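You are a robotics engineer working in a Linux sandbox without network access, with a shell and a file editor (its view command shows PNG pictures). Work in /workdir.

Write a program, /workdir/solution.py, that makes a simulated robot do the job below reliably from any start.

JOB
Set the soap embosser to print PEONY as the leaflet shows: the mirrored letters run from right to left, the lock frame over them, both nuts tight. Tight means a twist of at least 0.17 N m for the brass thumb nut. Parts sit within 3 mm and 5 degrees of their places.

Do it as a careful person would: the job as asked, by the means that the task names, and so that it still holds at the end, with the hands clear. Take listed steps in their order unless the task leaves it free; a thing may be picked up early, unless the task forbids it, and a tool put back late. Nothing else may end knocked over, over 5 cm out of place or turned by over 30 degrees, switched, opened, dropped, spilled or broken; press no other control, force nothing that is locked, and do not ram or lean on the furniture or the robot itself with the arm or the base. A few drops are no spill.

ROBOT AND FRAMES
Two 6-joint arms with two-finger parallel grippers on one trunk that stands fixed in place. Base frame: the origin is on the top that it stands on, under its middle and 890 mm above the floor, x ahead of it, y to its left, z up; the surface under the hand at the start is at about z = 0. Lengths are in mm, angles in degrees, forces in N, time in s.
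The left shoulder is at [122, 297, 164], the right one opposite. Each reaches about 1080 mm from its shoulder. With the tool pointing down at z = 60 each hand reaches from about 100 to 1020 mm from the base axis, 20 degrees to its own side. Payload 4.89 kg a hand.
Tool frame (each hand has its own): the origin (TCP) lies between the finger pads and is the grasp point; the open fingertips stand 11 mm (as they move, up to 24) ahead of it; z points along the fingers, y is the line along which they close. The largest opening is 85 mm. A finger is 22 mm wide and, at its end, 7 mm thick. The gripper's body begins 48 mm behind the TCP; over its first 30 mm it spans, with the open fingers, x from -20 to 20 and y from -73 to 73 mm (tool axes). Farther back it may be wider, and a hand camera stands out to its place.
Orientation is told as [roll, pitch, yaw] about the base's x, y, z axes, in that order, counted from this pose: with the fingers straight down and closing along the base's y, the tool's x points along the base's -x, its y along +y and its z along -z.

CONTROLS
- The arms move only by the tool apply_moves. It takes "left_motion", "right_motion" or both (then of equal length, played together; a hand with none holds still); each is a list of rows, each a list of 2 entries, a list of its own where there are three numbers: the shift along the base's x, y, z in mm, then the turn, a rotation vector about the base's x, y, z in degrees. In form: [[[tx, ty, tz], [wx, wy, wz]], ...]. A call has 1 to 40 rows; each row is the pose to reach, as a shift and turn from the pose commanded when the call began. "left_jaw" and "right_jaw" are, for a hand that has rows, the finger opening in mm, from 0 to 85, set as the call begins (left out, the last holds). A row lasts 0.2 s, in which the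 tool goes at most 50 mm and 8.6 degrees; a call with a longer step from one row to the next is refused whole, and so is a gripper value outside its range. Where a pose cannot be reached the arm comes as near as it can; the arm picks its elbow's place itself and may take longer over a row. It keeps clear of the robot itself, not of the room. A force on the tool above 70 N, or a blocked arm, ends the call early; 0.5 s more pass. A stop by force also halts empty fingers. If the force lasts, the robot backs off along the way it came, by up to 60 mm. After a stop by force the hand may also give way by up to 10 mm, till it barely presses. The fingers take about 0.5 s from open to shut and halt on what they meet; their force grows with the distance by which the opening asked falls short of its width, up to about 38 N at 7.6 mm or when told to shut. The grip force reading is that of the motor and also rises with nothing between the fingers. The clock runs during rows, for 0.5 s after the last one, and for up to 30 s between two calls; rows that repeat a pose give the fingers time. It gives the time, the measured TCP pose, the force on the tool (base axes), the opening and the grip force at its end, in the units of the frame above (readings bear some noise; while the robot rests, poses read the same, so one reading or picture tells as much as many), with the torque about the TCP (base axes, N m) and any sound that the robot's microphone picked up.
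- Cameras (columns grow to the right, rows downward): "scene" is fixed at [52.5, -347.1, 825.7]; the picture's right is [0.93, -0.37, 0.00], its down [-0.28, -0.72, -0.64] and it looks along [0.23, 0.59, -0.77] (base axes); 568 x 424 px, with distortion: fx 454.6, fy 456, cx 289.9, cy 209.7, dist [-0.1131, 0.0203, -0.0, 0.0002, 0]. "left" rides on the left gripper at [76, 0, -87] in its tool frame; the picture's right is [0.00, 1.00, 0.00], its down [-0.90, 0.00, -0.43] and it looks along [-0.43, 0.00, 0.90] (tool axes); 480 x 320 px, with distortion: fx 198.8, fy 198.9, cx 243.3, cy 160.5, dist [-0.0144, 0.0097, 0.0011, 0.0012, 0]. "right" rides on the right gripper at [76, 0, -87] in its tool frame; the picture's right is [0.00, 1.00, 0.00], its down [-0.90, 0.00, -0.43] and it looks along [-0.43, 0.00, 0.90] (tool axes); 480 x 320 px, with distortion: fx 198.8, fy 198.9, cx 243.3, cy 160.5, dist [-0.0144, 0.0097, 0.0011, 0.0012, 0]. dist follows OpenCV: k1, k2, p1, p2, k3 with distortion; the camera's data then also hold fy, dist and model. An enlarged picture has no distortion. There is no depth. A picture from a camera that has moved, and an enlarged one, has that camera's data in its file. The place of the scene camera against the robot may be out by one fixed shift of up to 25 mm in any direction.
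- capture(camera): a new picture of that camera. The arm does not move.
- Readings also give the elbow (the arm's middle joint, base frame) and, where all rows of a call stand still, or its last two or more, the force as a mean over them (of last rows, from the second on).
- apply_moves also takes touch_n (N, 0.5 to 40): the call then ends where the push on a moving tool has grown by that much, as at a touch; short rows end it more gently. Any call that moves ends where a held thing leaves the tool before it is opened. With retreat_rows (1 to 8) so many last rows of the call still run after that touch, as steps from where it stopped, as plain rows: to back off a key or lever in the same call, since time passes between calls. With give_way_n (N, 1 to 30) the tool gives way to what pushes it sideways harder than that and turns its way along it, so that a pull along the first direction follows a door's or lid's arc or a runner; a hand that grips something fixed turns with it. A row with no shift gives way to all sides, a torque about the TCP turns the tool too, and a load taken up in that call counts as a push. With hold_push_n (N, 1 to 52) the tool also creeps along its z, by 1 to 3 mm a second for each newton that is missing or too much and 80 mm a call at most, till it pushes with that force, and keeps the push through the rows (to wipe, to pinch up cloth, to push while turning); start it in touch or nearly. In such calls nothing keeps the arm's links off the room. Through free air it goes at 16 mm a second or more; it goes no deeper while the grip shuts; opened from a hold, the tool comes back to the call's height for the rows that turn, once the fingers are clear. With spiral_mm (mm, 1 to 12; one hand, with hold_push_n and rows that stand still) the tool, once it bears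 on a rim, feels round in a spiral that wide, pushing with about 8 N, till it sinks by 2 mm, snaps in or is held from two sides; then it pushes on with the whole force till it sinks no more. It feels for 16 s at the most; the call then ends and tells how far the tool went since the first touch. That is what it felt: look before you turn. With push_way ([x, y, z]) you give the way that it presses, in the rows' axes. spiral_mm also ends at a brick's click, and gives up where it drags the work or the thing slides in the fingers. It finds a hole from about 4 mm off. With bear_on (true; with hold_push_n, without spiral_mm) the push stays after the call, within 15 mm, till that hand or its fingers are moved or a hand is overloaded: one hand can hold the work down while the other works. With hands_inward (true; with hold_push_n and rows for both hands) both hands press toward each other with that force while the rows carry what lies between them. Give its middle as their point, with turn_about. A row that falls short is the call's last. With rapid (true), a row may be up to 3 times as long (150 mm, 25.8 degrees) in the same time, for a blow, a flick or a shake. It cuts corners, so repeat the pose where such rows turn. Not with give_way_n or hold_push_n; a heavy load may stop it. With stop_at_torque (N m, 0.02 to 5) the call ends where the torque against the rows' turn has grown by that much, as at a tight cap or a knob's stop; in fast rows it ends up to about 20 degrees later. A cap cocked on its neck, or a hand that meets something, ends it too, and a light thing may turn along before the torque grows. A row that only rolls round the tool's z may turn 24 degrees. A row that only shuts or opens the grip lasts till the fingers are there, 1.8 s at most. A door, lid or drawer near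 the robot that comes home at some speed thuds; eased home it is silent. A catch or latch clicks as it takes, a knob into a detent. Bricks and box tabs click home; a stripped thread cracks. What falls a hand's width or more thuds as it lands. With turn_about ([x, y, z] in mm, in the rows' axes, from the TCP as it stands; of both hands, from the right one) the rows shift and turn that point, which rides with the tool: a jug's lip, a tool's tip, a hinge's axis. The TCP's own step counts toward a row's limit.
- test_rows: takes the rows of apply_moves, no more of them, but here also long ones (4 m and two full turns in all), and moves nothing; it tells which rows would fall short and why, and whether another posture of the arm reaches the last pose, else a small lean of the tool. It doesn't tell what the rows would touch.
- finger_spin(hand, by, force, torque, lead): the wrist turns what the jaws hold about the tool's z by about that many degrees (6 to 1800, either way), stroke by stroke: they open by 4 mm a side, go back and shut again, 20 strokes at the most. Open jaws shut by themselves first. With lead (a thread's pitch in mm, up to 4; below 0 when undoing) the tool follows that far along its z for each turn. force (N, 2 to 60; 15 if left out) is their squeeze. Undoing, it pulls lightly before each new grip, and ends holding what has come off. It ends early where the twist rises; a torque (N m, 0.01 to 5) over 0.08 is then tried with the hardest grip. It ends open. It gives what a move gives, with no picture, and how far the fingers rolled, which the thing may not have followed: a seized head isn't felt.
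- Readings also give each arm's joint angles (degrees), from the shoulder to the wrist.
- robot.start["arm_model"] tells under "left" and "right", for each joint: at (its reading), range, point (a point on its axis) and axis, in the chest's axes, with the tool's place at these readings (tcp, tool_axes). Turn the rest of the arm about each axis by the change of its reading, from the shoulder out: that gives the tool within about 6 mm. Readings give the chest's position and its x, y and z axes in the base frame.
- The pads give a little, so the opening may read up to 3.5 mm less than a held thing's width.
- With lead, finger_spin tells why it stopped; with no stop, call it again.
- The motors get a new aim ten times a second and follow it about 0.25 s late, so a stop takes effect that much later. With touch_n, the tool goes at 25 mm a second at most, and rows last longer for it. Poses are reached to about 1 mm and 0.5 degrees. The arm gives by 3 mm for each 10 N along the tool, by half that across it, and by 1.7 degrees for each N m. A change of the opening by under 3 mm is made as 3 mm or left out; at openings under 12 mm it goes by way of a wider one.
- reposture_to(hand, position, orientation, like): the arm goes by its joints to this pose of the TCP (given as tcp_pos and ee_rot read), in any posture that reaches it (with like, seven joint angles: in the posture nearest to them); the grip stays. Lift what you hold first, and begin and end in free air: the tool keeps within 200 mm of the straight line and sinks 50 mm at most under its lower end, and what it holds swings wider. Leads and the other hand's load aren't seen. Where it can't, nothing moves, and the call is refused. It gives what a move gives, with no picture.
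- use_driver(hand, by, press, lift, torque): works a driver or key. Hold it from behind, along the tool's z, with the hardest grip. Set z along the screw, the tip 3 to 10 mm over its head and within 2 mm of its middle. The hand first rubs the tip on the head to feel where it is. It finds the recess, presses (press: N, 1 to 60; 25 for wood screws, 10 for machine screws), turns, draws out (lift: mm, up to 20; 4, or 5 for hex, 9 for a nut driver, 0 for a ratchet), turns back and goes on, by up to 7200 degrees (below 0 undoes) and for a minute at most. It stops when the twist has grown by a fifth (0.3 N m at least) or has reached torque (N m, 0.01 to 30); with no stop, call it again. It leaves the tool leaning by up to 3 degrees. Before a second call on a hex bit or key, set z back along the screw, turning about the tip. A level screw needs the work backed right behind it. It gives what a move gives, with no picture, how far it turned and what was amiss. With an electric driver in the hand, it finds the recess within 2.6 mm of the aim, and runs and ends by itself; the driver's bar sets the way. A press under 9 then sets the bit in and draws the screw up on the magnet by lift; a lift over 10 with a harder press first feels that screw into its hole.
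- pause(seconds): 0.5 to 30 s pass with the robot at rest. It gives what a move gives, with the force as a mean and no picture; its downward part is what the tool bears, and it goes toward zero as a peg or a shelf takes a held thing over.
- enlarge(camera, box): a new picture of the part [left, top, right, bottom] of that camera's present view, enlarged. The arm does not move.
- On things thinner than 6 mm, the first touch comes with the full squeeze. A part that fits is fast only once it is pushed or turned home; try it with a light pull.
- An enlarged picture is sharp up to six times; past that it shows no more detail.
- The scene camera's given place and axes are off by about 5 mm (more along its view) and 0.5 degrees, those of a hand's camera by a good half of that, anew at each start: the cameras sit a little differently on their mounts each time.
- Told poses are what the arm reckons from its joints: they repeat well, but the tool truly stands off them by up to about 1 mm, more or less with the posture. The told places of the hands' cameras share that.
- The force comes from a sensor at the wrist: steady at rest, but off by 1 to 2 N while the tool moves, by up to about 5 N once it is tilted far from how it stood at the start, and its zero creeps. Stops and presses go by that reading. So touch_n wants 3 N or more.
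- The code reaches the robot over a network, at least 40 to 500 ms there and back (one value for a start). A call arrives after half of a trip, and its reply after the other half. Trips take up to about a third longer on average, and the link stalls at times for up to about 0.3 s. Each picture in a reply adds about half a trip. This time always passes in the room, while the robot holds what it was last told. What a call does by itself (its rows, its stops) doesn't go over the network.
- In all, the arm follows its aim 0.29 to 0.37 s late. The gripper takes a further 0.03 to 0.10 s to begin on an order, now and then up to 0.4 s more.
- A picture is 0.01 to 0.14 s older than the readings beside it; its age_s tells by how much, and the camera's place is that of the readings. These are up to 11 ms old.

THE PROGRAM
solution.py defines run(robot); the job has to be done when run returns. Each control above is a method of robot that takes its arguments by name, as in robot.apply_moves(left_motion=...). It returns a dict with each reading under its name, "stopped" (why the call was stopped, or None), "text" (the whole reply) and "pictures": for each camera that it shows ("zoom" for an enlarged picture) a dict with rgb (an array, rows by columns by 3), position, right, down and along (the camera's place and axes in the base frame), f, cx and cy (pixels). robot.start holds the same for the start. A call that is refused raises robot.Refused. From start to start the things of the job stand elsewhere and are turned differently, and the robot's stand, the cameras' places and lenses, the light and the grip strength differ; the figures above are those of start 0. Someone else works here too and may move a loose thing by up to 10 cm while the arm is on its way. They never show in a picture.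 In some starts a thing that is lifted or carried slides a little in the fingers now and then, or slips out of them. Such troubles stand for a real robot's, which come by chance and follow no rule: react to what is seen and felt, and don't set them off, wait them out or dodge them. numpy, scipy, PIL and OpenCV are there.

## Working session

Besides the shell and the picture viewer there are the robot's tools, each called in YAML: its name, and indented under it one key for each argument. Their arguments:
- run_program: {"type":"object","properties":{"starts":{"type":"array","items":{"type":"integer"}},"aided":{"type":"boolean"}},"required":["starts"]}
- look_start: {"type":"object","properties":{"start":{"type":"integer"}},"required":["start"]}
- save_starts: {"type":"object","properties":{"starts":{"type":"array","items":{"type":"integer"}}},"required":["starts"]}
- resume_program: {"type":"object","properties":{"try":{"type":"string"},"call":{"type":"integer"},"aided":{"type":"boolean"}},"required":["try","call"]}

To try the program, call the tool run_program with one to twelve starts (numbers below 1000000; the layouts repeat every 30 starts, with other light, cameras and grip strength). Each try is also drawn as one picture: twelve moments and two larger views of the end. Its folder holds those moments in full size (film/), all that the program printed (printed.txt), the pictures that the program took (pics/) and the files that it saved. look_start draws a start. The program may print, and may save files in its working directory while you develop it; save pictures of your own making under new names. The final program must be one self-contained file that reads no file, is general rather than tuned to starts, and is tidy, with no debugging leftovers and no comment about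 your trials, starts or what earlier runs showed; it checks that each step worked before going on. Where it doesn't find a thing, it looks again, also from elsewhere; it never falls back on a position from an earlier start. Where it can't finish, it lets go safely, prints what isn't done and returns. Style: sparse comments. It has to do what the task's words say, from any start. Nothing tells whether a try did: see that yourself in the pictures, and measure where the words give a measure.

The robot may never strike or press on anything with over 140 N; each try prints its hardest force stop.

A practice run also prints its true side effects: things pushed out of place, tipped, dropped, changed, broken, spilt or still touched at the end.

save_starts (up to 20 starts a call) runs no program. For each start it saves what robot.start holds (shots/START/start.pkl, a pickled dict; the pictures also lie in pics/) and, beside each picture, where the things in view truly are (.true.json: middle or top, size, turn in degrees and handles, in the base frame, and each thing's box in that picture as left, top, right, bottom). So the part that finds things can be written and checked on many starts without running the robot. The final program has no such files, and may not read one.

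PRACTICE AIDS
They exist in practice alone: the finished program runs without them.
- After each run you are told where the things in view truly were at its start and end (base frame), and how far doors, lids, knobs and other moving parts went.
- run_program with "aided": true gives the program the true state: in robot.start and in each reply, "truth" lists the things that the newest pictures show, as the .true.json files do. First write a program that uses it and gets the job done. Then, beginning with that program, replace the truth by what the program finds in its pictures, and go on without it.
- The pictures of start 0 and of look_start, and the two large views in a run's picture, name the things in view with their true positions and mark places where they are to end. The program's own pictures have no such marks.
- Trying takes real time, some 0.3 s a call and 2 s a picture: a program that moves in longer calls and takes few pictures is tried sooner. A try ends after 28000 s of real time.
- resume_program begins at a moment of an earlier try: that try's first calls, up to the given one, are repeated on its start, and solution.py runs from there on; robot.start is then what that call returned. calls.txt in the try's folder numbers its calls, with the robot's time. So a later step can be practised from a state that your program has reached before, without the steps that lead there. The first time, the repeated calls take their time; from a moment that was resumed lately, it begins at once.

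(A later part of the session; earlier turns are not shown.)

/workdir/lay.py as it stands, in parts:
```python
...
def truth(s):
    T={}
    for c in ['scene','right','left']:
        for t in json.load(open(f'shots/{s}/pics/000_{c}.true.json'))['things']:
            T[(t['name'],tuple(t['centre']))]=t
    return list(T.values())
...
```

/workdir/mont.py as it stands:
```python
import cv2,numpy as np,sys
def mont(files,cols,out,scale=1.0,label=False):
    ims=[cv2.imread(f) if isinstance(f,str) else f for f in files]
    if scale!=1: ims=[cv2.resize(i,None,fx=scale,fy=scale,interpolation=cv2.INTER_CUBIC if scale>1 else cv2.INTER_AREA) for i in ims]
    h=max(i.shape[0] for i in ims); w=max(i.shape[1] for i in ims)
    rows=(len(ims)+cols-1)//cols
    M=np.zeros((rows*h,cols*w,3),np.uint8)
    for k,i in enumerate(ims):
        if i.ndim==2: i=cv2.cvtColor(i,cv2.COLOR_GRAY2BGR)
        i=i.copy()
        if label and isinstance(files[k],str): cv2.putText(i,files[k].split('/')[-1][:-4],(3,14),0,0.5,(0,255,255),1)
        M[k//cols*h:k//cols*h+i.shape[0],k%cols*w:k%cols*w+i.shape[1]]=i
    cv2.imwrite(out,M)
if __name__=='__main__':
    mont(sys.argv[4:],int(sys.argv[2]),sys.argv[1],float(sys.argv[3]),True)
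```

View /tmp/a.png

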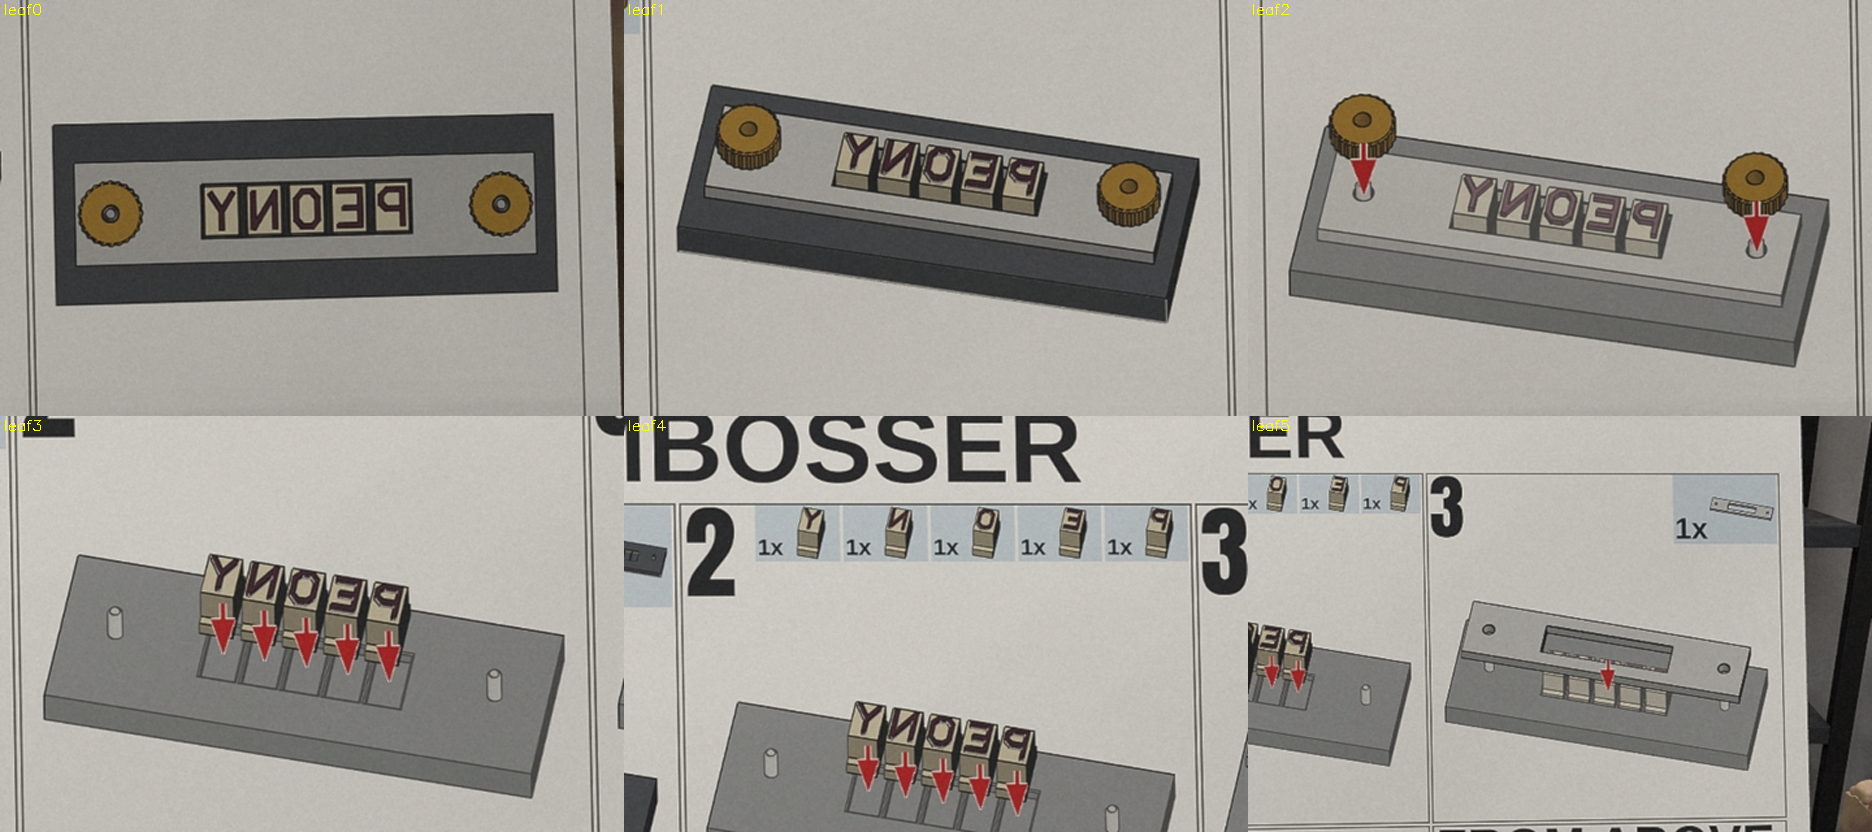

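View /tmp/b.png

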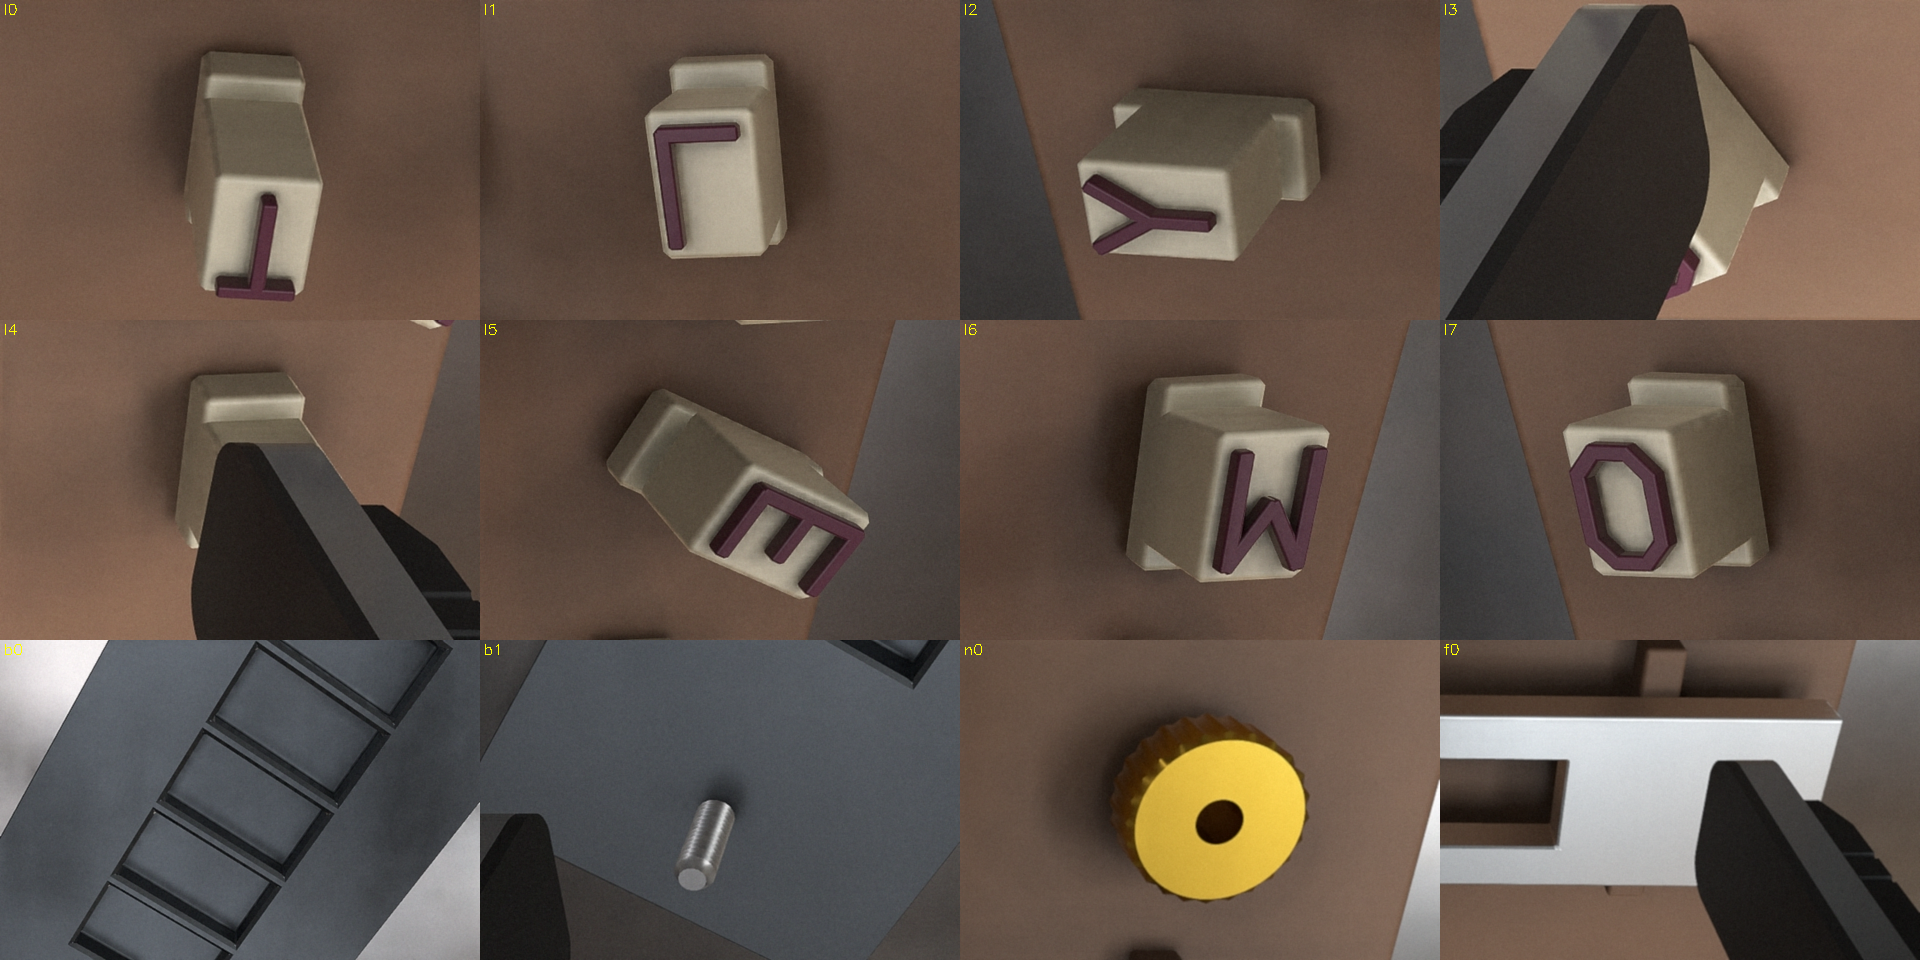

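```bash
mkdir -p /workdir/dev; cd /workdir/dev; cat > core0.py <<'E'
import numpy as np, cv2, pickle
from scipy.spatial.transform import Rotation as Ro
def wrap(a): return (a+180)%360-180
class Bot:
    def __init__(s,robot):
        s.r=robot; s.st=dict(robot.start); s.n=0; s.truth={}
        s.note(robot.start)
    def note(s,r):
        s.st.update({k:v for k,v in r.items() if k!='pictures'})
        seen={}
        for t in r.get('truth') or []: seen.setdefault(t['name'],[]).append(t)
        for k,v in seen.items():
            if len(v)>=len(s.truth.get(k,[])): s.truth[k]=v
        return r
    def pos(s,h): return np.array(s.st[h+'_tcp_pos'],float)
    def eul(s,h):
        e=np.array(s.st[h+'_ee_rot'],float); j=s.st[h+'_joint angles']
        y=(j[6]-j[0])*(1 if h=='left' else -1)
        e[2]=y+wrap(e[2]-y); return e
    def go(s,h,p,yaw=0,pitch=0,jaw=None,step=40,hold=0,**k):
        p0,e0=s.pos(h),s.eul(h); e1=np.array([0,pitch,yaw],float); d=np.array(p)-p0
        n=int(max(np.linalg.norm(d)/step,np.linalg.norm(e1-e0)/8))+1
        if n>38:
            s.go(h,p0+d/2,(yaw+e0[2])/2,(pitch+e0[1])/2,jaw,step); return s.go(h,p,yaw,pitch,jaw,step,hold,**k)
        R0=Ro.from_euler('xyz',e0,degrees=True)
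        rows=[[(d*i/n).tolist(),(Ro.from_euler('xyz',e0+(e1-e0)*i/n,degrees=True)*R0.inv()).as_rotvec(degrees=True).tolist()] for i in list(range(1,n+1))+[n]*hold]
        if jaw is not None: k[h+'_jaw']=jaw
        return s.note(s.r.apply_moves(**{h+'_motion':rows},**k))
    def cam(s,h):
        T=Ro.from_euler('xyz',s.eul(h),degrees=True).as_matrix()@np.diag([-1,1,-1.])
        return s.pos(h)+T@[76,0,-87], np.array([[0,1,0],[-.903,0,-.43],[-.43,0,.903]])@T.T
    def save(s,h,pic,name):
        pic=dict(pic); pic.update(hand=h,tcp=s.pos(h),eul=s.eul(h),gap=s.st[h+'_finger_gap'],truth=dict(s.truth),joints=s.st[h+'_joint angles'])
        pickle.dump(pic,open(f'{s.n:03d}_{name}.pkl','wb')); s.n+=1
        return pic
    def shot(s,h,name):
        return s.save(h,s.note(s.r.capture(camera=h))['pictures'][h],name)
    def box(s,h,b,name):
        return s.save(h,s.note(s.r.enlarge(camera=h,box=b))['pictures']['zoom'],name)
    def zoom(s,h,P,half,name):
        C,R=s.cam(h); q=R@(np.array(P)-C); u=243+199*q[0]/q[2]; v=160+199*q[1]/q[2]; a=max(half*199/q[2],26.7); a=min(a,160)
        u=np.clip(u,1.5*a,480-1.5*a); v=np.clip(v,a,320-a)
        return s.box(h,[round(u-1.5*a),round(v-a),round(u+1.5*a),round(v+a)],name)
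    def down(s,h,xy,zc,yaw=0):
        # camera straight above xy at height zc
        T=Ro.from_euler('xyz',[0,25.4,yaw],degrees=True).as_matrix()@np.diag([-1,1,-1.])
        return s.go(h,np.array([xy[0],xy[1],zc])-T@[76,0,-87],yaw,25.4)
    def T(s,name,i=0):
        t=s.truth[name][i]; return np.array(t['centre']),t.get('yaw',0)
def rot(a): a=np.radians(a); return np.array([[np.cos(a),-np.sin(a),0],[np.sin(a),np.cos(a),0],[0,0,1]])
E
cat > e1.py <<'E'
def run(robot):
    b=Bot(robot); L='left'
    b.go(L,b.pos(L)*[1,1,0]+[0,0,330]); b.go(L,[350,200,300],0,15); b.shot(L,'survey')
    b.go('right',[400,-520,330])
    c,y=b.T('embosser base'); yw=wrap(y+90) if abs(wrap(y+90))<90 else wrap(y-90)
    b.down(L,c,230,yw); b.zoom(L,c,75,'base_top'); b.zoom(L,c,32,'base_mid')
    for x in(-78,-33,0,33,78):
        p=c+rot(y)@[x,0,0]; b.down(L,p,190,yw); b.zoom(L,p,20,'base_z')
    for yy in (yw,yw+90,yw-90,yw-180):
        b.go(L,[c[0],c[1],110],yy,0); b.zoom(L,c,110,'base_o'); b.zoom(L,c,30,'base_oz')
    for yy in (yw-180,yw):
        b.go(L,[c[0],c[1],130],yy,0)
        p=c+rot(yy)@[-50,0,0]
        b.go(L,[p[0],p[1],70],yy,-40); b.zoom(L,c,70,'base_side');  b.zoom(L,c+rot(y)@[78,0,10],20,'stud_side')
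        b.go(L,[c[0],c[1],130],yy,0)
    b.go(L,[300,200,200],0,25); b.shot(L,'lb')
    for ch in 'peonytlm':
        c,y=b.T(f'letter {ch} block'); b.down(L,c,190,0); b.zoom(L,c+[0,0,10],20,'top_'+ch)
    c,y=b.T('letter t block')
    for yy in (y+90,y,y-90,y+180):
        b.go(L,[c[0],c[1],150],yy,0); p=c+rot(yy)@[-20,0,0]
        b.go(L,[p[0],p[1],75],yy,-25); b.zoom(L,c,20,'side_t'); b.go(L,[c[0],c[1],150],yy,0)
    b.go(L,[300,100,200],0,0)
    b.go(L,[300,-250,200],0,0); b.shot(L,'fb')
    c,y=b.T('lock frame')
    b.down(L,c+[0,50,0],230,0); b.zoom(L,c,75,'frame_top');b.zoom(L,c,32,'frame_mid'); b.zoom(L,c+[0,78,0],20,'frame_end'); b.zoom(L,c+[0,40,0],20,'frame_win')
    c,y=b.T('brass thumb nut'); b.down(L,c,190,0); b.zoom(L,c,20,'nut_top')
    b.go(L,[c[0]-30,c[1],120],0,0);b.go(L,[c[0]-40,c[1],55],0,-40); b.zoom(L,c,20,'nut_side'); b.zoom(L,c+[50,0,0],30,'frame_side')
E
cat core0.py e1.py > ../solution.py
cat > show.py <<'E'
import sys,pickle,glob,cv2,numpy as np
sys.path.insert(0,'/workdir')
from mont import mont
out,cols,sc=sys.argv[1],int(sys.argv[2]),float(sys.argv[3]); ims=[]
for f in sys.argv[4:]:
    p=pickle.load(open(f,'rb')); im=p['rgb'][:,:,::-1].copy()
    cv2.putText(im,f.split('/')[-2][4:].replace('start','s')+' '+f.split('/')[-1][:-4],(3,14),0,0.55,(0,255,255),1); ims.append(im)
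mont(ims,cols,out,sc)
E
```

```text
(no output)
```

run_program:
  starts: [3]
  aided: true

```text
start 3: the program ran to its end; ended at 105 s after 87 calls; force stops 0; side effects: none; picture: runs/006_start3/film.png
truly, at the start (base frame, mm): embosser base middle [268.0, -15.0, 18.0], turned -33.0 degrees; letter p block middle [364.0, 125.0, 21.0], turned -64.0 degrees; letter e block middle [302.0, 272.0, 21.0], turned 156.0 degrees; letter o block middle [265.0, 123.0, 21.0], turned -92.0 degrees; letter n block middle [345.0, 267.0, 21.0], turned -87.0 degrees; letter y block middle [305.0, 125.0, 21.0], turned 176.0 degrees; lock frame middle [351.0, -356.0, 19.0], turned -91.0 degrees; brass thumb nut middle [295.0, -294.0, 16.0], turned -149.0 degrees; brass thumb nut middle [294.0, -365.0, 16.0], turned -140.0 degrees; soap embosser leaflet middle [585.0, 68.0, 133.0], turned -87.0 degrees; soap loaf middle [579.0, -261.0, 49.0], turned 14.0 degrees; soap loaf middle [608.0, -354.0, 49.0], turned 14.0 degrees; letter t block middle [345.0, 219.0, 21.0], turned -94.0 degrees; letter board middle [305.0, 195.0, 4.0], turned -90.0 degrees; lock frame board middle [311.0, -355.0, 8.0], turned -91.0 degrees; letter m block middle [265.0, 267.0, 21.0], turned -87.0 degrees
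truly, at the end (base frame, mm): embosser base middle [268.0, -15.0, 18.0], turned -33.0 degrees; letter p block middle [364.0, 125.0, 21.0], turned -64.0 degrees; letter y block middle [305.0, 125.0, 21.0], turned 176.0 degrees; lock frame middle [351.0, -356.0, 19.0], turned -91.0 degrees; brass thumb nut middle [295.0, -294.0, 16.0], turned -149.0 degrees; brass thumb nut middle [294.0, -365.0, 16.0], turned -140.0 degrees; lock frame board middle [311.0, -355.0, 8.0], turned -91.0 degrees; soap loaf middle [579.0, -261.0, 49.0], turned 14.0 degrees; soap loaf middle [608.0, -354.0, 49.0], turned 14.0 degrees; soap box flap middle [554.0, -748.0, 117.0], turned to 135.0 degrees (shut 0.0, open 135.0); drying tray middle [330.0, -650.0, 11.0], turned -90.0 degrees; soap box middle [520.0, -750.0, 50.0], turned -86.0 degrees; scrap tub middle [650.0, -590.0, 40.0], turned -87.0 degrees; rubber stamp middle [620.0, -740.0, 36.0], turned -90.0 degrees
truly, parts that move: soap box flap turns from 0 (shut) to 135 (open) degrees: 135 at the start, 135 to 135 on the way, 135 at the end
```

```bash
cd /workdir; R=runs/006_start3; ls $R/*.pkl | xargs -n1 basename | tr '\n' ' '; python3 dev/show.py /tmp/a.png 4 1 $R/00[1-7]*.pkl $R/008*.pkl $R/*side*.pkl | head; 
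```

```text
000_survey.pkl 001_base_top.pkl 002_base_mid.pkl 003_base_z.pkl 004_base_z.pkl 005_base_z.pkl 006_base_z.pkl 007_base_z.pkl 008_base_o.pkl 009_base_oz.pkl 010_base_o.pkl 011_base_oz.pkl 012_base_o.pkl 013_base_oz.pkl 014_base_o.pkl 015_base_oz.pkl 016_base_side.pkl 017_stud_side.pkl 018_base_side.pkl 019_stud_side.pkl 020_lb.pkl 021_top_p.pkl 022_top_e.pkl 023_top_o.pkl 024_top_n.pkl 025_top_y.pkl 026_top_t.pkl 027_top_l.pkl 028_top_m.pkl 029_side_t.pkl 030_side_t.pkl 031_side_t.pkl 032_side_t.pkl 033_fb.pkl 034_frame_top.pkl 035_frame_mid.pkl 036_frame_end.pkl 037_frame_win.pkl 038_nut_top.pkl 039_nut_side.pkl 040_frame_side.pkl 
```

View /tmp/a.png

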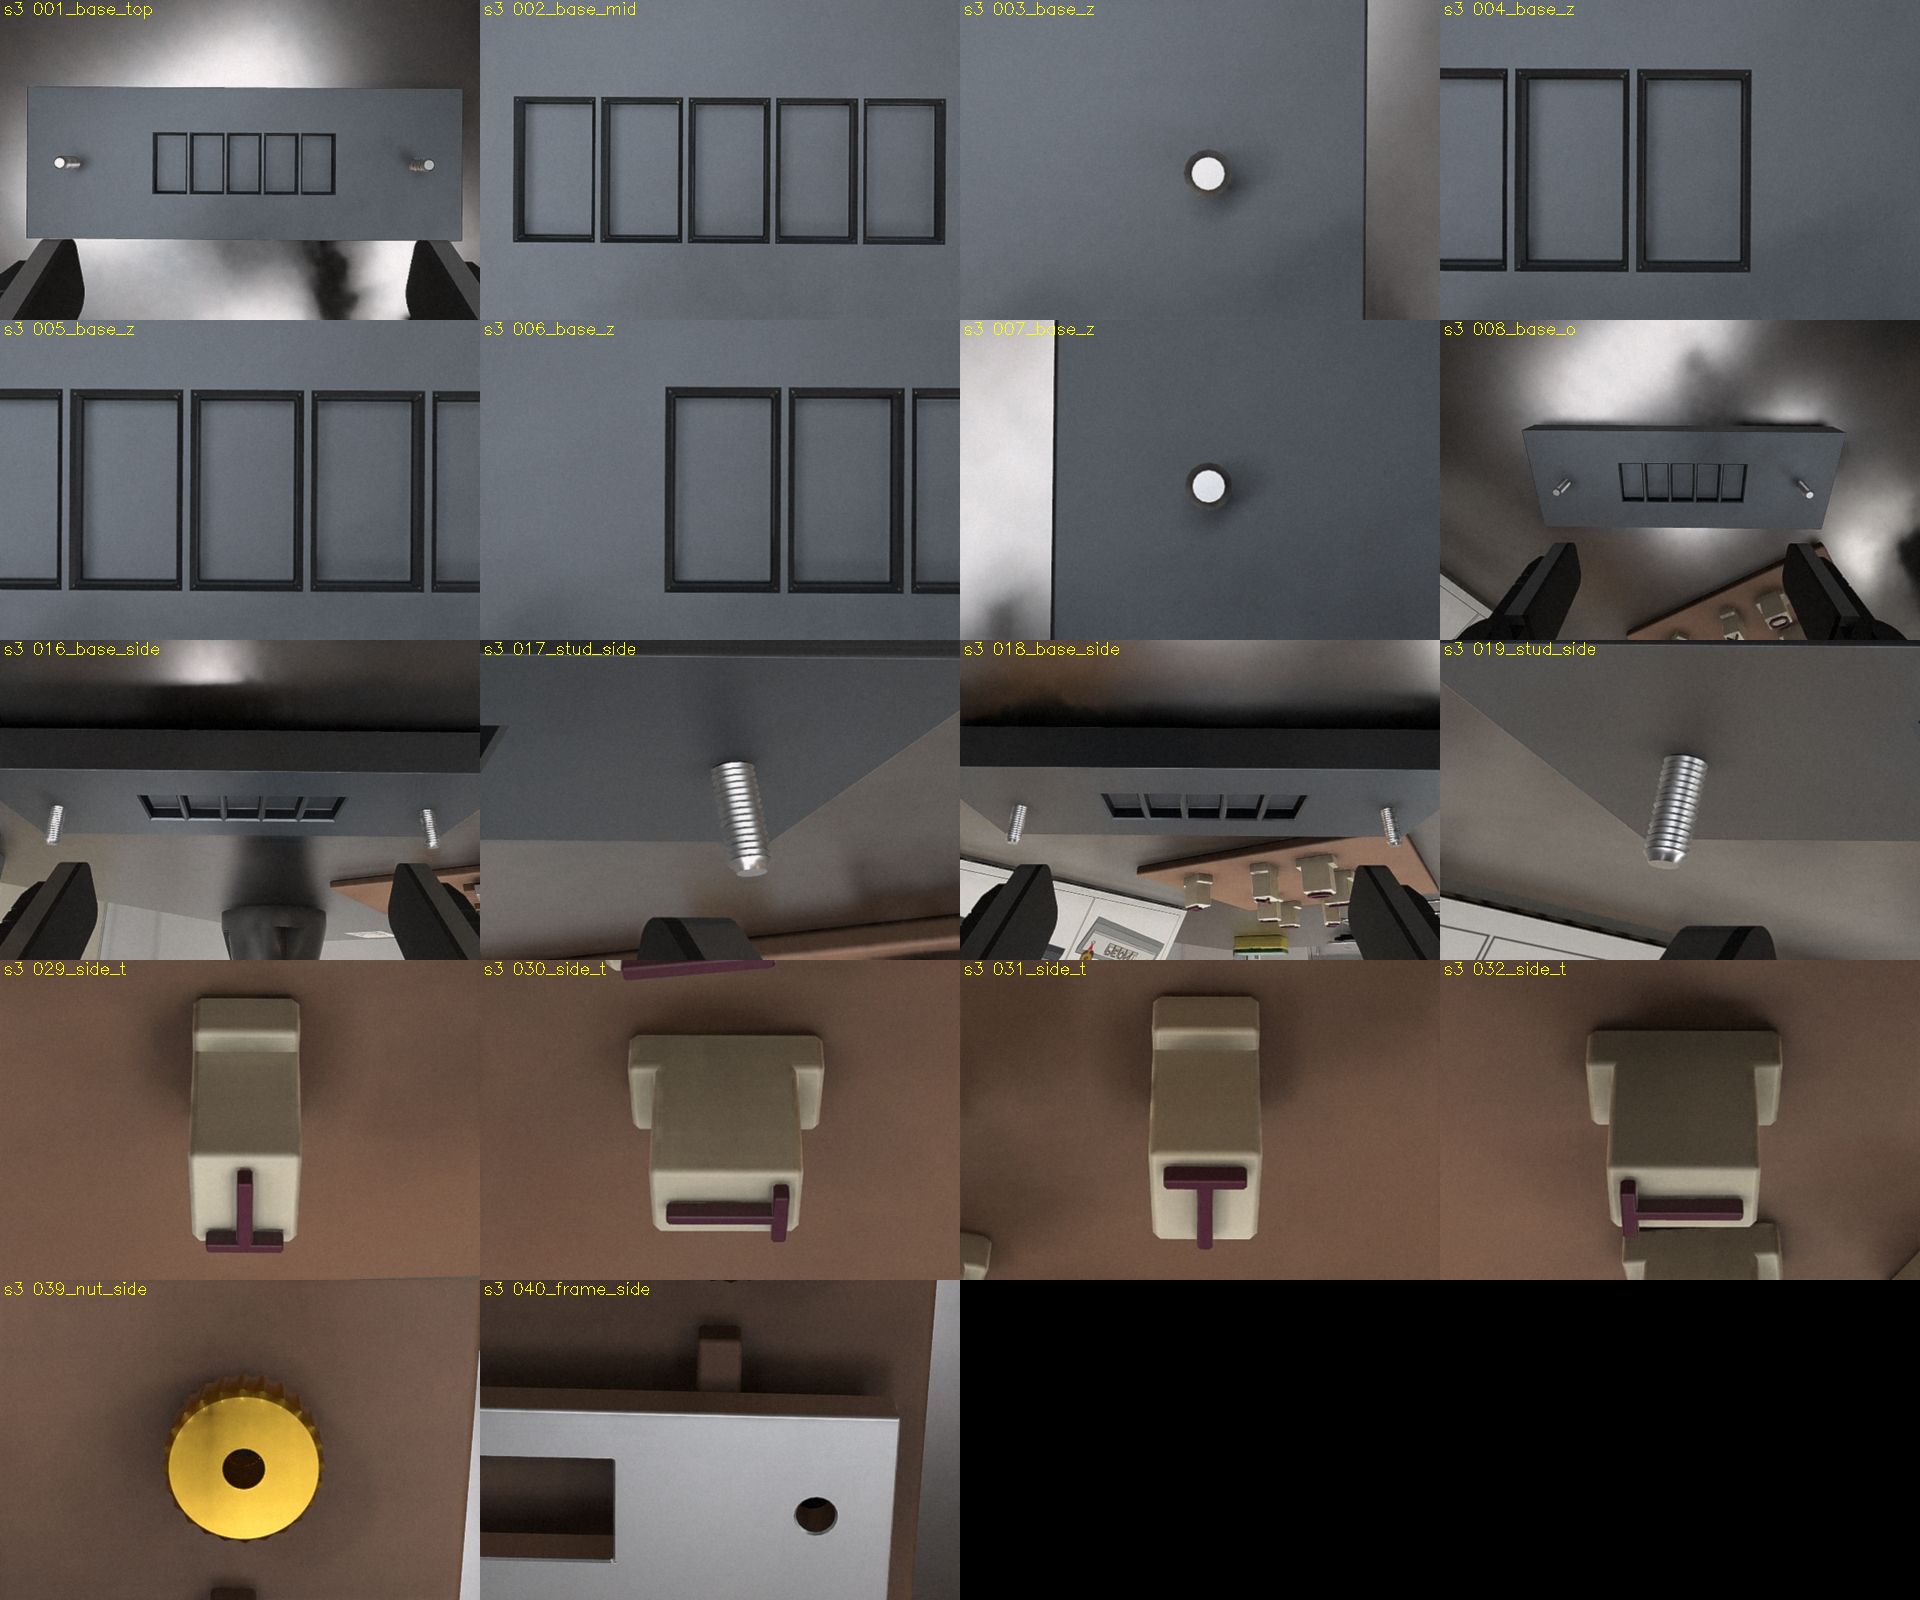

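```bash
cd /workdir/dev; cat > v0.py <<'E'
import numpy as np, cv2, pickle, glob, sys
from scipy.spatial.transform import Rotation as Ro
from scipy.optimize import least_squares
from scipy.ndimage import gaussian_filter1d
sys.path.insert(0,'/workdir')
from mont import mont
def rz(a): a=np.radians(a); return np.array([[np.cos(a),-np.sin(a),0],[np.sin(a),np.cos(a),0],[0,0,1]])
class V:
    def __init__(s,p):
        if isinstance(p,str): p=pickle.load(open(glob.glob(p)[0],'rb'))
        s.p=p; s.rgb=p['rgb']; s.f=p['f']; s.c=np.array([p['cx'],p['cy']])
        s.C=np.array(p['position'],float); s.R=Ro.from_matrix(np.array([p['right'],p['down'],p['along']])).as_matrix()
        s.g=s.rgb.astype(np.float32).mean(2); s.cal=np.zeros(6)
    def proj(s,P,cal=None):
        cal=s.cal if cal is None else cal
        q=((P-s.C)@s.R.T-cal[:3])@Ro.from_rotvec(cal[3:],degrees=True).as_matrix()
        return s.f*q[...,:2]/q[...,2:]+s.c
    def rect(s,o,yaw,w,h,res):
        X,Y=np.meshgrid((np.arange(int(w/res))-(int(w/res)-1)/2)*res,-(np.arange(int(h/res))-(int(h/res)-1)/2)*res)
        P=np.stack([X,Y,0*X],-1)@rz(yaw).T+o
        uv=s.proj(P).astype(np.float32)
        return cv2.remap(s.rgb,uv[...,0],uv[...,1],cv2.INTER_CUBIC)
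def seg(a,b,out,pol,step=1.5,trim=.6):
    a,b=np.array(a,float),np.array(b,float); L=np.linalg.norm(b-a); t=(b-a)/L
    return a,b,np.array(out,float),pol,step,trim
def sample(segs,counts=None):
    P=[];T=[];N=[];S=[];cn=[]
    for i,(a,b,o,pol,step,trim) in enumerate(segs):
        L=np.linalg.norm(b-a); t=(b-a)/L; n=counts[i] if counts else max(1,int((L-2*trim)/step)+1); cn.append(n)
        P.append(a+np.linspace(trim,L-trim,n)[:,None]*t if n>1 else (a+b)[None]/2); T+= [t]*n; N+=[o]*n; S+=[pol]*n
    return np.vstack(P),np.array(T),np.array(N),np.array(S),cn
def rect(cx,cy,z,w,h,pol,step=1.5,trim=.8):
    x0,x1,y0,y1=cx-w/2,cx+w/2,cy-h/2,cy+h/2
    return [seg([x0,y0,z],[x1,y0,z],[0,-1,0],pol,step,trim),seg([x0,y1,z],[x1,y1,z],[0,1,0],pol,step,trim),seg([x0,y0,z],[x0,y1,z],[-1,0,0],pol,step,trim),seg([x1,y0,z],[x1,y1,z],[1,0,0],pol,step,trim)]
def circ(cx,cy,z,r,pol,n=16):
    out=[]
    for a in np.arange(n)*2*np.pi/n:
        o=np.array([np.cos(a),np.sin(a),0]); t=np.array([-o[1],o[0],0])*.01; c=np.array([cx,cy,z])+r*o
        out.append(seg(c-t,c+t,o,pol,9,0))
    return out
def edges(v,P,T,N,S,w,img=None,thr=1.5):
    img=v.g if img is None else img
    u=v.proj(P); t=v.proj(P+.1*T)-u; t/=np.linalg.norm(t,axis=1)[:,None]; n=np.c_[-t[:,1],t[:,0]]
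    n*=np.sign(((v.proj(P+.1*N)-u)*n).sum(1))[:,None]
    s=np.arange(-w-3,w+3.01,.5)
    q=u[:,None,None]+s[None,:,None,None]*n[:,None,None]+np.array([-1,0,1])[None,None,:,None]*t[:,None,None]
    q=q.reshape(len(P),-1,2).astype(np.float32)
    pr=cv2.remap(img,q[...,0],q[...,1],cv2.INTER_LINEAR,borderMode=cv2.BORDER_CONSTANT,borderValue=np.nan).reshape(len(P),len(s),3).mean(2)
    d=gaussian_filter1d(pr,1.5,axis=1,order=1)*2; d=np.where(S[:,None]==0,abs(d),d*S[:,None]); ok=np.isfinite(d).all(1); d=np.nan_to_num(d)
    k=(d*np.exp(-.5*(s/w)**2)*(abs(s)<=w)).argmax(1).clip(2,len(s)-3); i=np.arange(len(P))
    for _ in range(2): k=(k+np.where(d[i,k+1]>d[i,k],1,np.where(d[i,k-1]>d[i,k],-1,0))).clip(1,len(s)-2)
    a,b,c=d[i,k-1],d[i,k],d[i,k+1]; off=s[k]+.5*np.clip((a-c)/(2*(a-2*b+c)-1e-9),-1,1)
    return u+off[:,None]*n,n,ok&(b>thr)&(b>=a)&(b>=c)
def bundle(views,model,p0,free,cal0,calfree,ws=(8,4,2,2),img=None,prior=None):
    p=dict(p0); cal=np.array(cal0,float); cn=sample(model(p))[4]
    def world(p):
        P,T,N,S,_=sample(model(p),cn); R=rz(p['yaw']); return P@R.T+[p['x'],p['y'],p.get('z',0)],T@R.T,N@R.T,S
    for w in ws:
        for v in views: v.cal=cal
        W=world(p); E=[edges(v,*W,w,None if img is None else img(v)) for v in views]
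        def unpack(x):
            q=dict(p); q.update(zip(free,x)); c=cal.copy()
            if calfree: c=x[len(free):]
            return q,c
        def res(x):
            q,c=unpack(x); P=world(q)[0]
            return np.concatenate([((v.proj(P,c)-e)*n).sum(1)[ok] for v,(e,n,ok) in zip(views,E)])
        r=least_squares(res,np.r_[[p[k] for k in free],cal if calfree else []],loss='cauchy',f_scale=max(.4,w/6))
        p,cal=unpack(r.x)
    for v in views: v.cal=cal
    print({k:round(float(p[k]),2) for k in free},cal.round(2),'med',np.median(abs(r.fun)).round(2),len(r.fun))
    return p,cal,world(p)[0]
def draw(v,P,sc=2):
    im=cv2.resize(v.rgb[:,:,::-1],None,fx=sc,fy=sc,interpolation=cv2.INTER_CUBIC)
    for u in v.proj(P):
        if abs(u).max()<2000: cv2.circle(im,(int((u[0]+.5)*sc*16-8),int((u[1]+.5)*sc*16-8)),16,(0,255,0),-1,cv2.LINE_AA,4)
    return im
E
cat > m1.py <<'E'
from v0 import *
R='../runs/006_start3/'
vs=[V(f) for f in sorted(glob.glob(R+'*base*.pkl')+glob.glob(R+'*stud*.pkl'))]
def model(p):
    s=rect(0,0,p['h'],p['L'],p['W'],0,4,3)
    for i in range(-2,3): s+=rect(i*p['pitch'],0,p['h'],p['pw'],p['pl'],1)
    for k in(-1,1): s+=circ(k*p['sx'],0,p['sz'],p['sr'],-1)
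    return s
p=dict(x=268,y=-15,yaw=-33,h=20,L=200,W=70,pitch=17,pw=16,pl=28,sx=78,sz=36,sr=2)
p,cal,P=bundle([vs[0],vs[7],vs[9],vs[11],vs[13]],model,p,['x','y','yaw'],np.zeros(6),True,(8,6,4,3))
p,cal,P=bundle([vs[0],vs[7],vs[9],vs[11],vs[13]],model,p,['x','y','yaw','pitch','sx','pw','pl'],cal,True,(4,3,2))
p,cal,P=bundle(vs,model,p,['x','y','yaw','pitch','sx','pw','pl','h','L','W','sz','sr'],cal,True,(6,4,3,2))
mont([draw(vs[i],P) for i in (0,8,4,15)],2,'/tmp/a.png')
pickle.dump(cal,open('cal6.pkl','wb'))
E
python3 m1.py
```

```text
{'x': 268.49, 'y': -15.23, 'yaw': -33.32} [ 0.09 -1.34  5.77 -0.18 -0.16 -0.1 ] med 0.26 2120
{'x': 268.48, 'y': -15.25, 'yaw': -33.33, 'pitch': 17.02, 'sx': 78.26, 'pw': 15.78, 'pl': 28.32} [-0.1  -1.33  5.56 -0.18 -0.11 -0.07] med 0.19 2118
{'x': 268.52, 'y': -15.25, 'yaw': -33.1, 'pitch': 16.97, 'sx': 78.15, 'pw': 15.92, 'pl': 28.28, 'h': 21.34, 'L': 198.93, 'W': 69.66, 'sz': 35.73, 'sr': 2.05} [-0.43 -0.84  5.33 -0.06 -0.05 -0.28] med 0.3 4881
```

View /tmp/a.png

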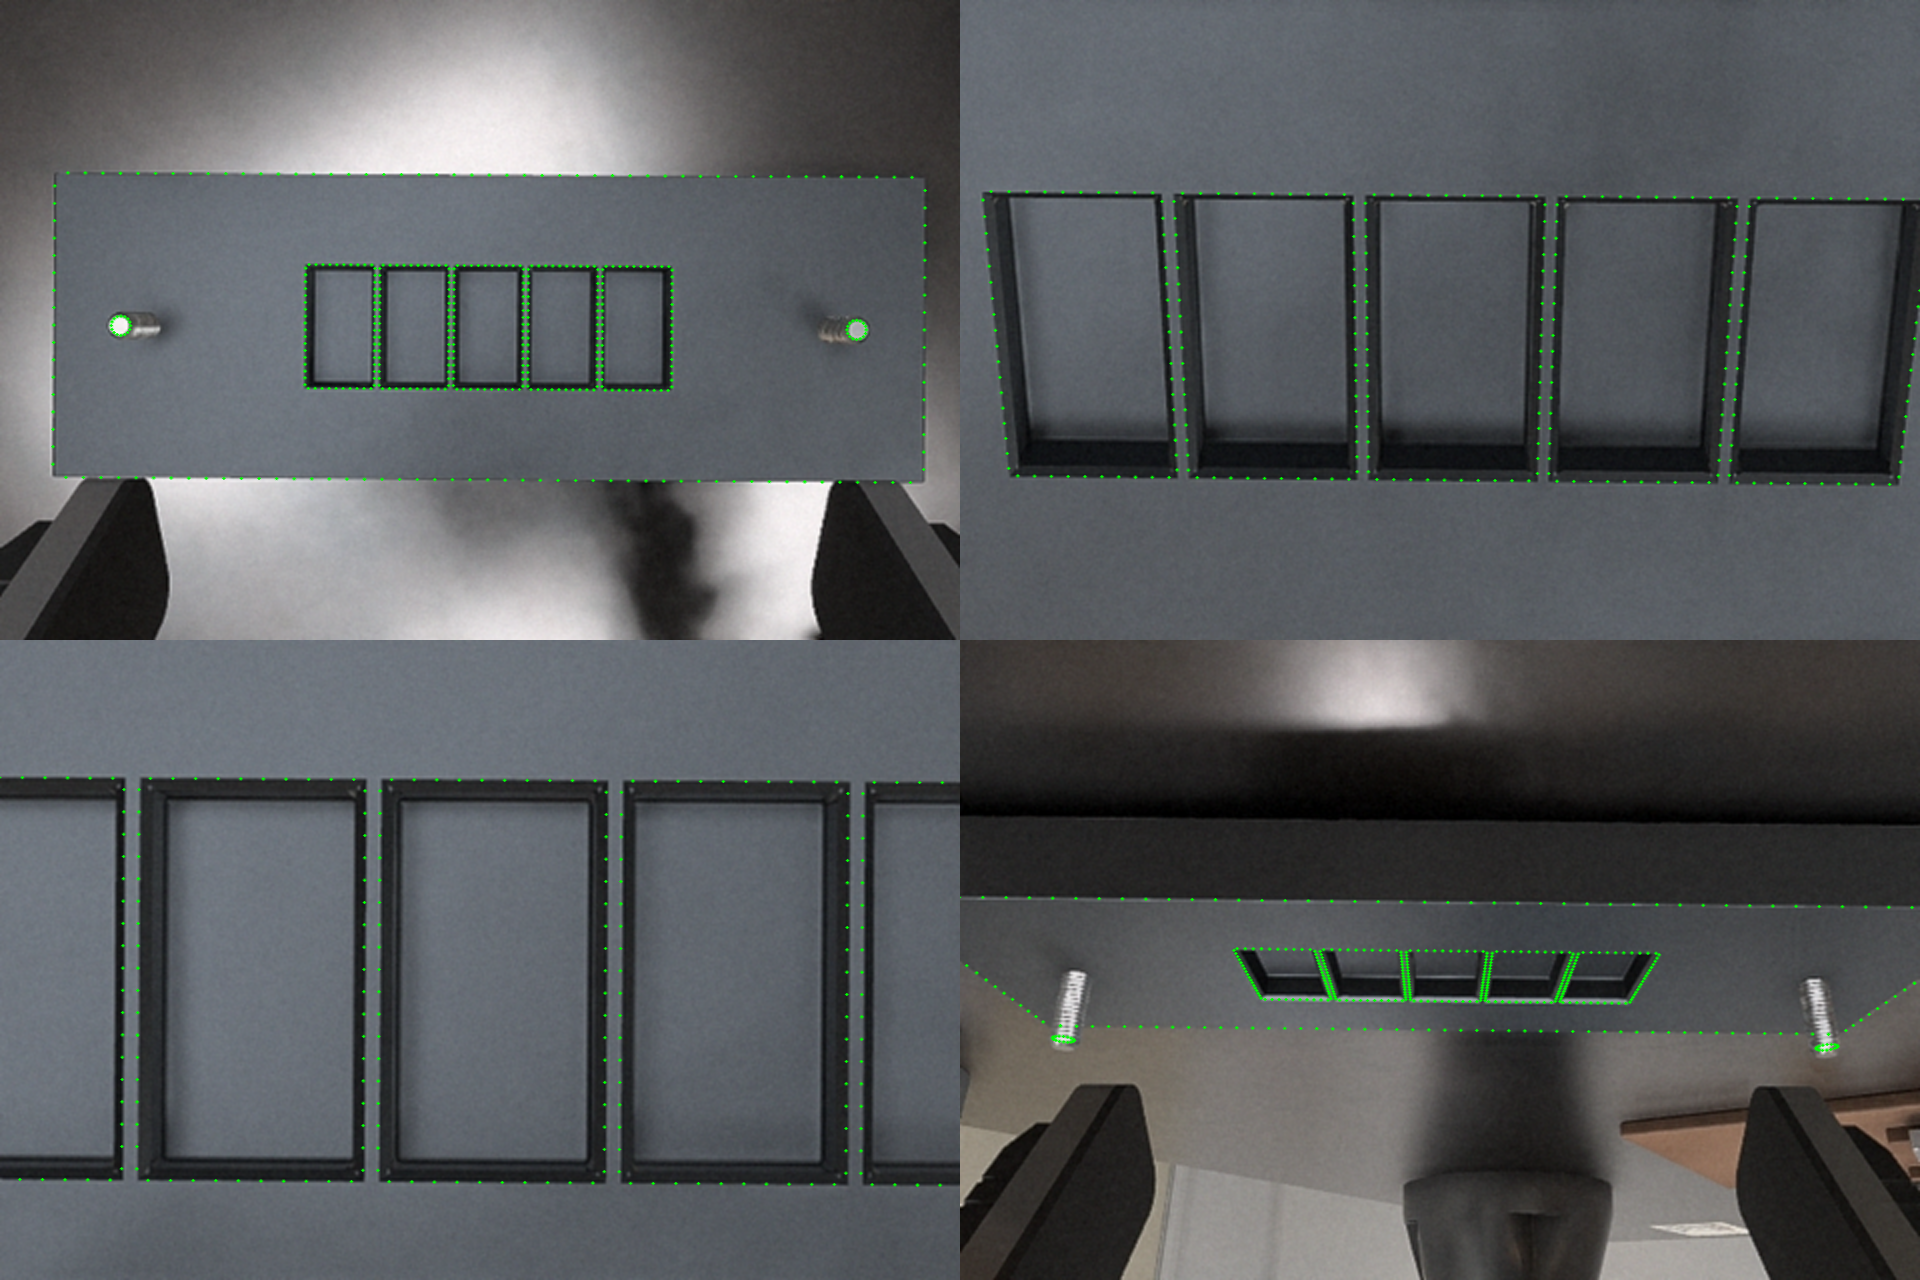

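```bash
cd /workdir/dev; python3 - <<'E'
import re
s=open('v0.py').read()
s=s.replace("return s.f*q[...,:2]/q[...,2:]+s.c","return s.f*(1+(cal[6]/100 if len(cal)>6 else 0))*q[...,:2]/q[...,2:]+s.c").replace("Ro.from_rotvec(cal[3:],","Ro.from_rotvec(cal[3:6],")
s+='''
def free_bundle(views,model,p0,free,cal0,ws=(4,3,2),img=None,ffree=True,sig=(1.,.15),vis=None):
    p=dict(p0); cn=sample(model(p))[4]; n=len(views); cal=np.array(cal0,float); D=np.zeros((n,6))
    def world(p):
        P,T,N,S,_=sample(model(p),cn); R=rz(p['yaw']); return P@R.T+[p['x'],p['y'],p.get('z',0)],T@R.T,N@R.T,S
    for w in ws:
        for v,d in zip(views,D): v.cal=cal+np.r_[d,0]
        W=world(p); E=[edges(v,*W,w,None if img is None else img(v)) for v in views]
        if vis: E=[(e,nn,ok&vis(v,W)) for v,(e,nn,ok) in zip(views,E)]
        def unpack(x):
            q=dict(p); q.update(zip(free,x)); c=x[len(free):len(free)+7].copy()
            if not ffree: c=cal
            return q,c,x[len(free)+7:].reshape(n,6)
        def res(x):
            q,c,D=unpack(x); P=world(q)[0]
            r=np.concatenate([((v.proj(P[ok],c+np.r_[d,0])-e[ok])*nn[ok]).sum(1) for v,d,(e,nn,ok) in zip(views,D,E)])
            s=max(.3,w/8); r=np.sign(r)*s*np.sqrt(np.log1p((r/s)**2))
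            return np.r_[r,(D/np.repeat(sig,3)).ravel()*.5]
        r=least_squares(res,np.r_[[p[k] for k in free],cal,D.ravel()],max_nfev=12)
        p,cal,D=unpack(r.x)
    for v,d in zip(views,D): v.cal=cal+np.r_[d,0]
    print({k:round(float(p[k]),2) for k in free},cal.round(2),'med',np.median(abs(r.fun)).round(2),len(r.fun),'D',D.std(0).round(2))
    return p,cal,world(p)[0]
'''
open('v0.py','w').write(s)
E
cat > m1.py <<'E'
from v0 import *
R='../runs/006_start3/'
vs=[V(f) for f in sorted(glob.glob(R+'*base*.pkl')+glob.glob(R+'*stud*.pkl'))]
def model(p):
    s=rect(0,0,p['h'],p['L'],p['W'],0,3,3)
    for i in range(-2,3): s+=rect(i*p['pitch'],0,p['h'],p['pw'],p['pl'],1,3)
    for k in(-1,1): s+=circ(k*p['sx'],0,p['sz'],p['sr'],0,24)
    return s
p=dict(x=268.5,y=-15.2,yaw=-33.2,h=20,L=200,W=70,pitch=17,pw=16,pl=28.3,sx=78,sz=36,sr=2)
cal=np.array([-0.1,-1.33,5.56,-0.18,-0.11,-0.07,0])
use=[vs[i] for i in (0,1,2,4,6,7,8,9,11,13,14,15,17)]
p,cal,P=free_bundle(use,model,p,['x','y','yaw','pitch','sx','pw','pl','W','sz','sr','L'],cal,(6,4,3,2))
p['L']=200
p,cal,P=free_bundle(use,model,p,['x','y','yaw','pitch','sx','pw','pl','W','sz','sr'],cal,(3,2))
for v in use: print(v.cal.round(2))
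mont([draw(vs[i],P) for i in (15,17)],2,'/tmp/a.png')
pickle.dump((p,cal,[v.cal for v in use]),open('cal6.pkl','wb'))
E
time python3 m1.py
```

```text
{'x': 268.65, 'y': -15.27, 'yaw': -33.17, 'pitch': 16.89, 'sx': 77.6, 'pw': 15.83, 'pl': 28.15, 'W': 69.52, 'sz': 36.22, 'sr': 1.99, 'L': 198.5} [-0.16 -1.    5.47 -0.03 -0.12 -0.23  0.92] med 0.12 3020 D [0.29 0.29 0.74 0.08 0.09 0.03]
{'x': 268.59, 'y': -15.36, 'yaw': -33.21, 'pitch': 17.02, 'sx': 78.24, 'pw': 15.95, 'pl': 28.37, 'W': 70.05, 'sz': 36.3, 'sr': 1.99} [-0.06 -1.09  3.39 -0.03 -0.15 -0.2   1.15] med 0.13 3034 D [0.29 0.27 0.64 0.09 0.09 0.03]
[-0.68 -0.96  3.23 -0.08 -0.   -0.2   1.15]
[-0.12 -0.89  3.64 -0.05 -0.18 -0.19  1.15]
[ 0.04 -0.75  4.43 -0.05 -0.22 -0.2   1.15]
[-0.3  -0.86  4.5  -0.05 -0.18 -0.18  1.15]
[ 0.1  -0.69  2.63 -0.06 -0.18 -0.18  1.15]
[ 0.63 -1.34  2.9  -0.1  -0.36 -0.23  1.15]
[-0.21 -1.45  3.91 -0.03 -0.16 -0.2   1.15]
[-0.09 -1.31  3.55 -0.16 -0.08 -0.24  1.15]
[-0.17 -0.95  3.17 -0.14 -0.1  -0.16  1.15]
[-0.21 -1.03  2.96  0.01 -0.01 -0.24  1.15]
[ 0.05 -1.13  3.86  0.05 -0.16 -0.19  1.15]
[-0.04 -1.28  2.88  0.18 -0.07 -0.19  1.15]
[ 0.19 -1.6   2.35  0.06 -0.23 -0.14  1.15]
real	0m13.493s
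user	0m20.674s
sys	0m0.103s
```

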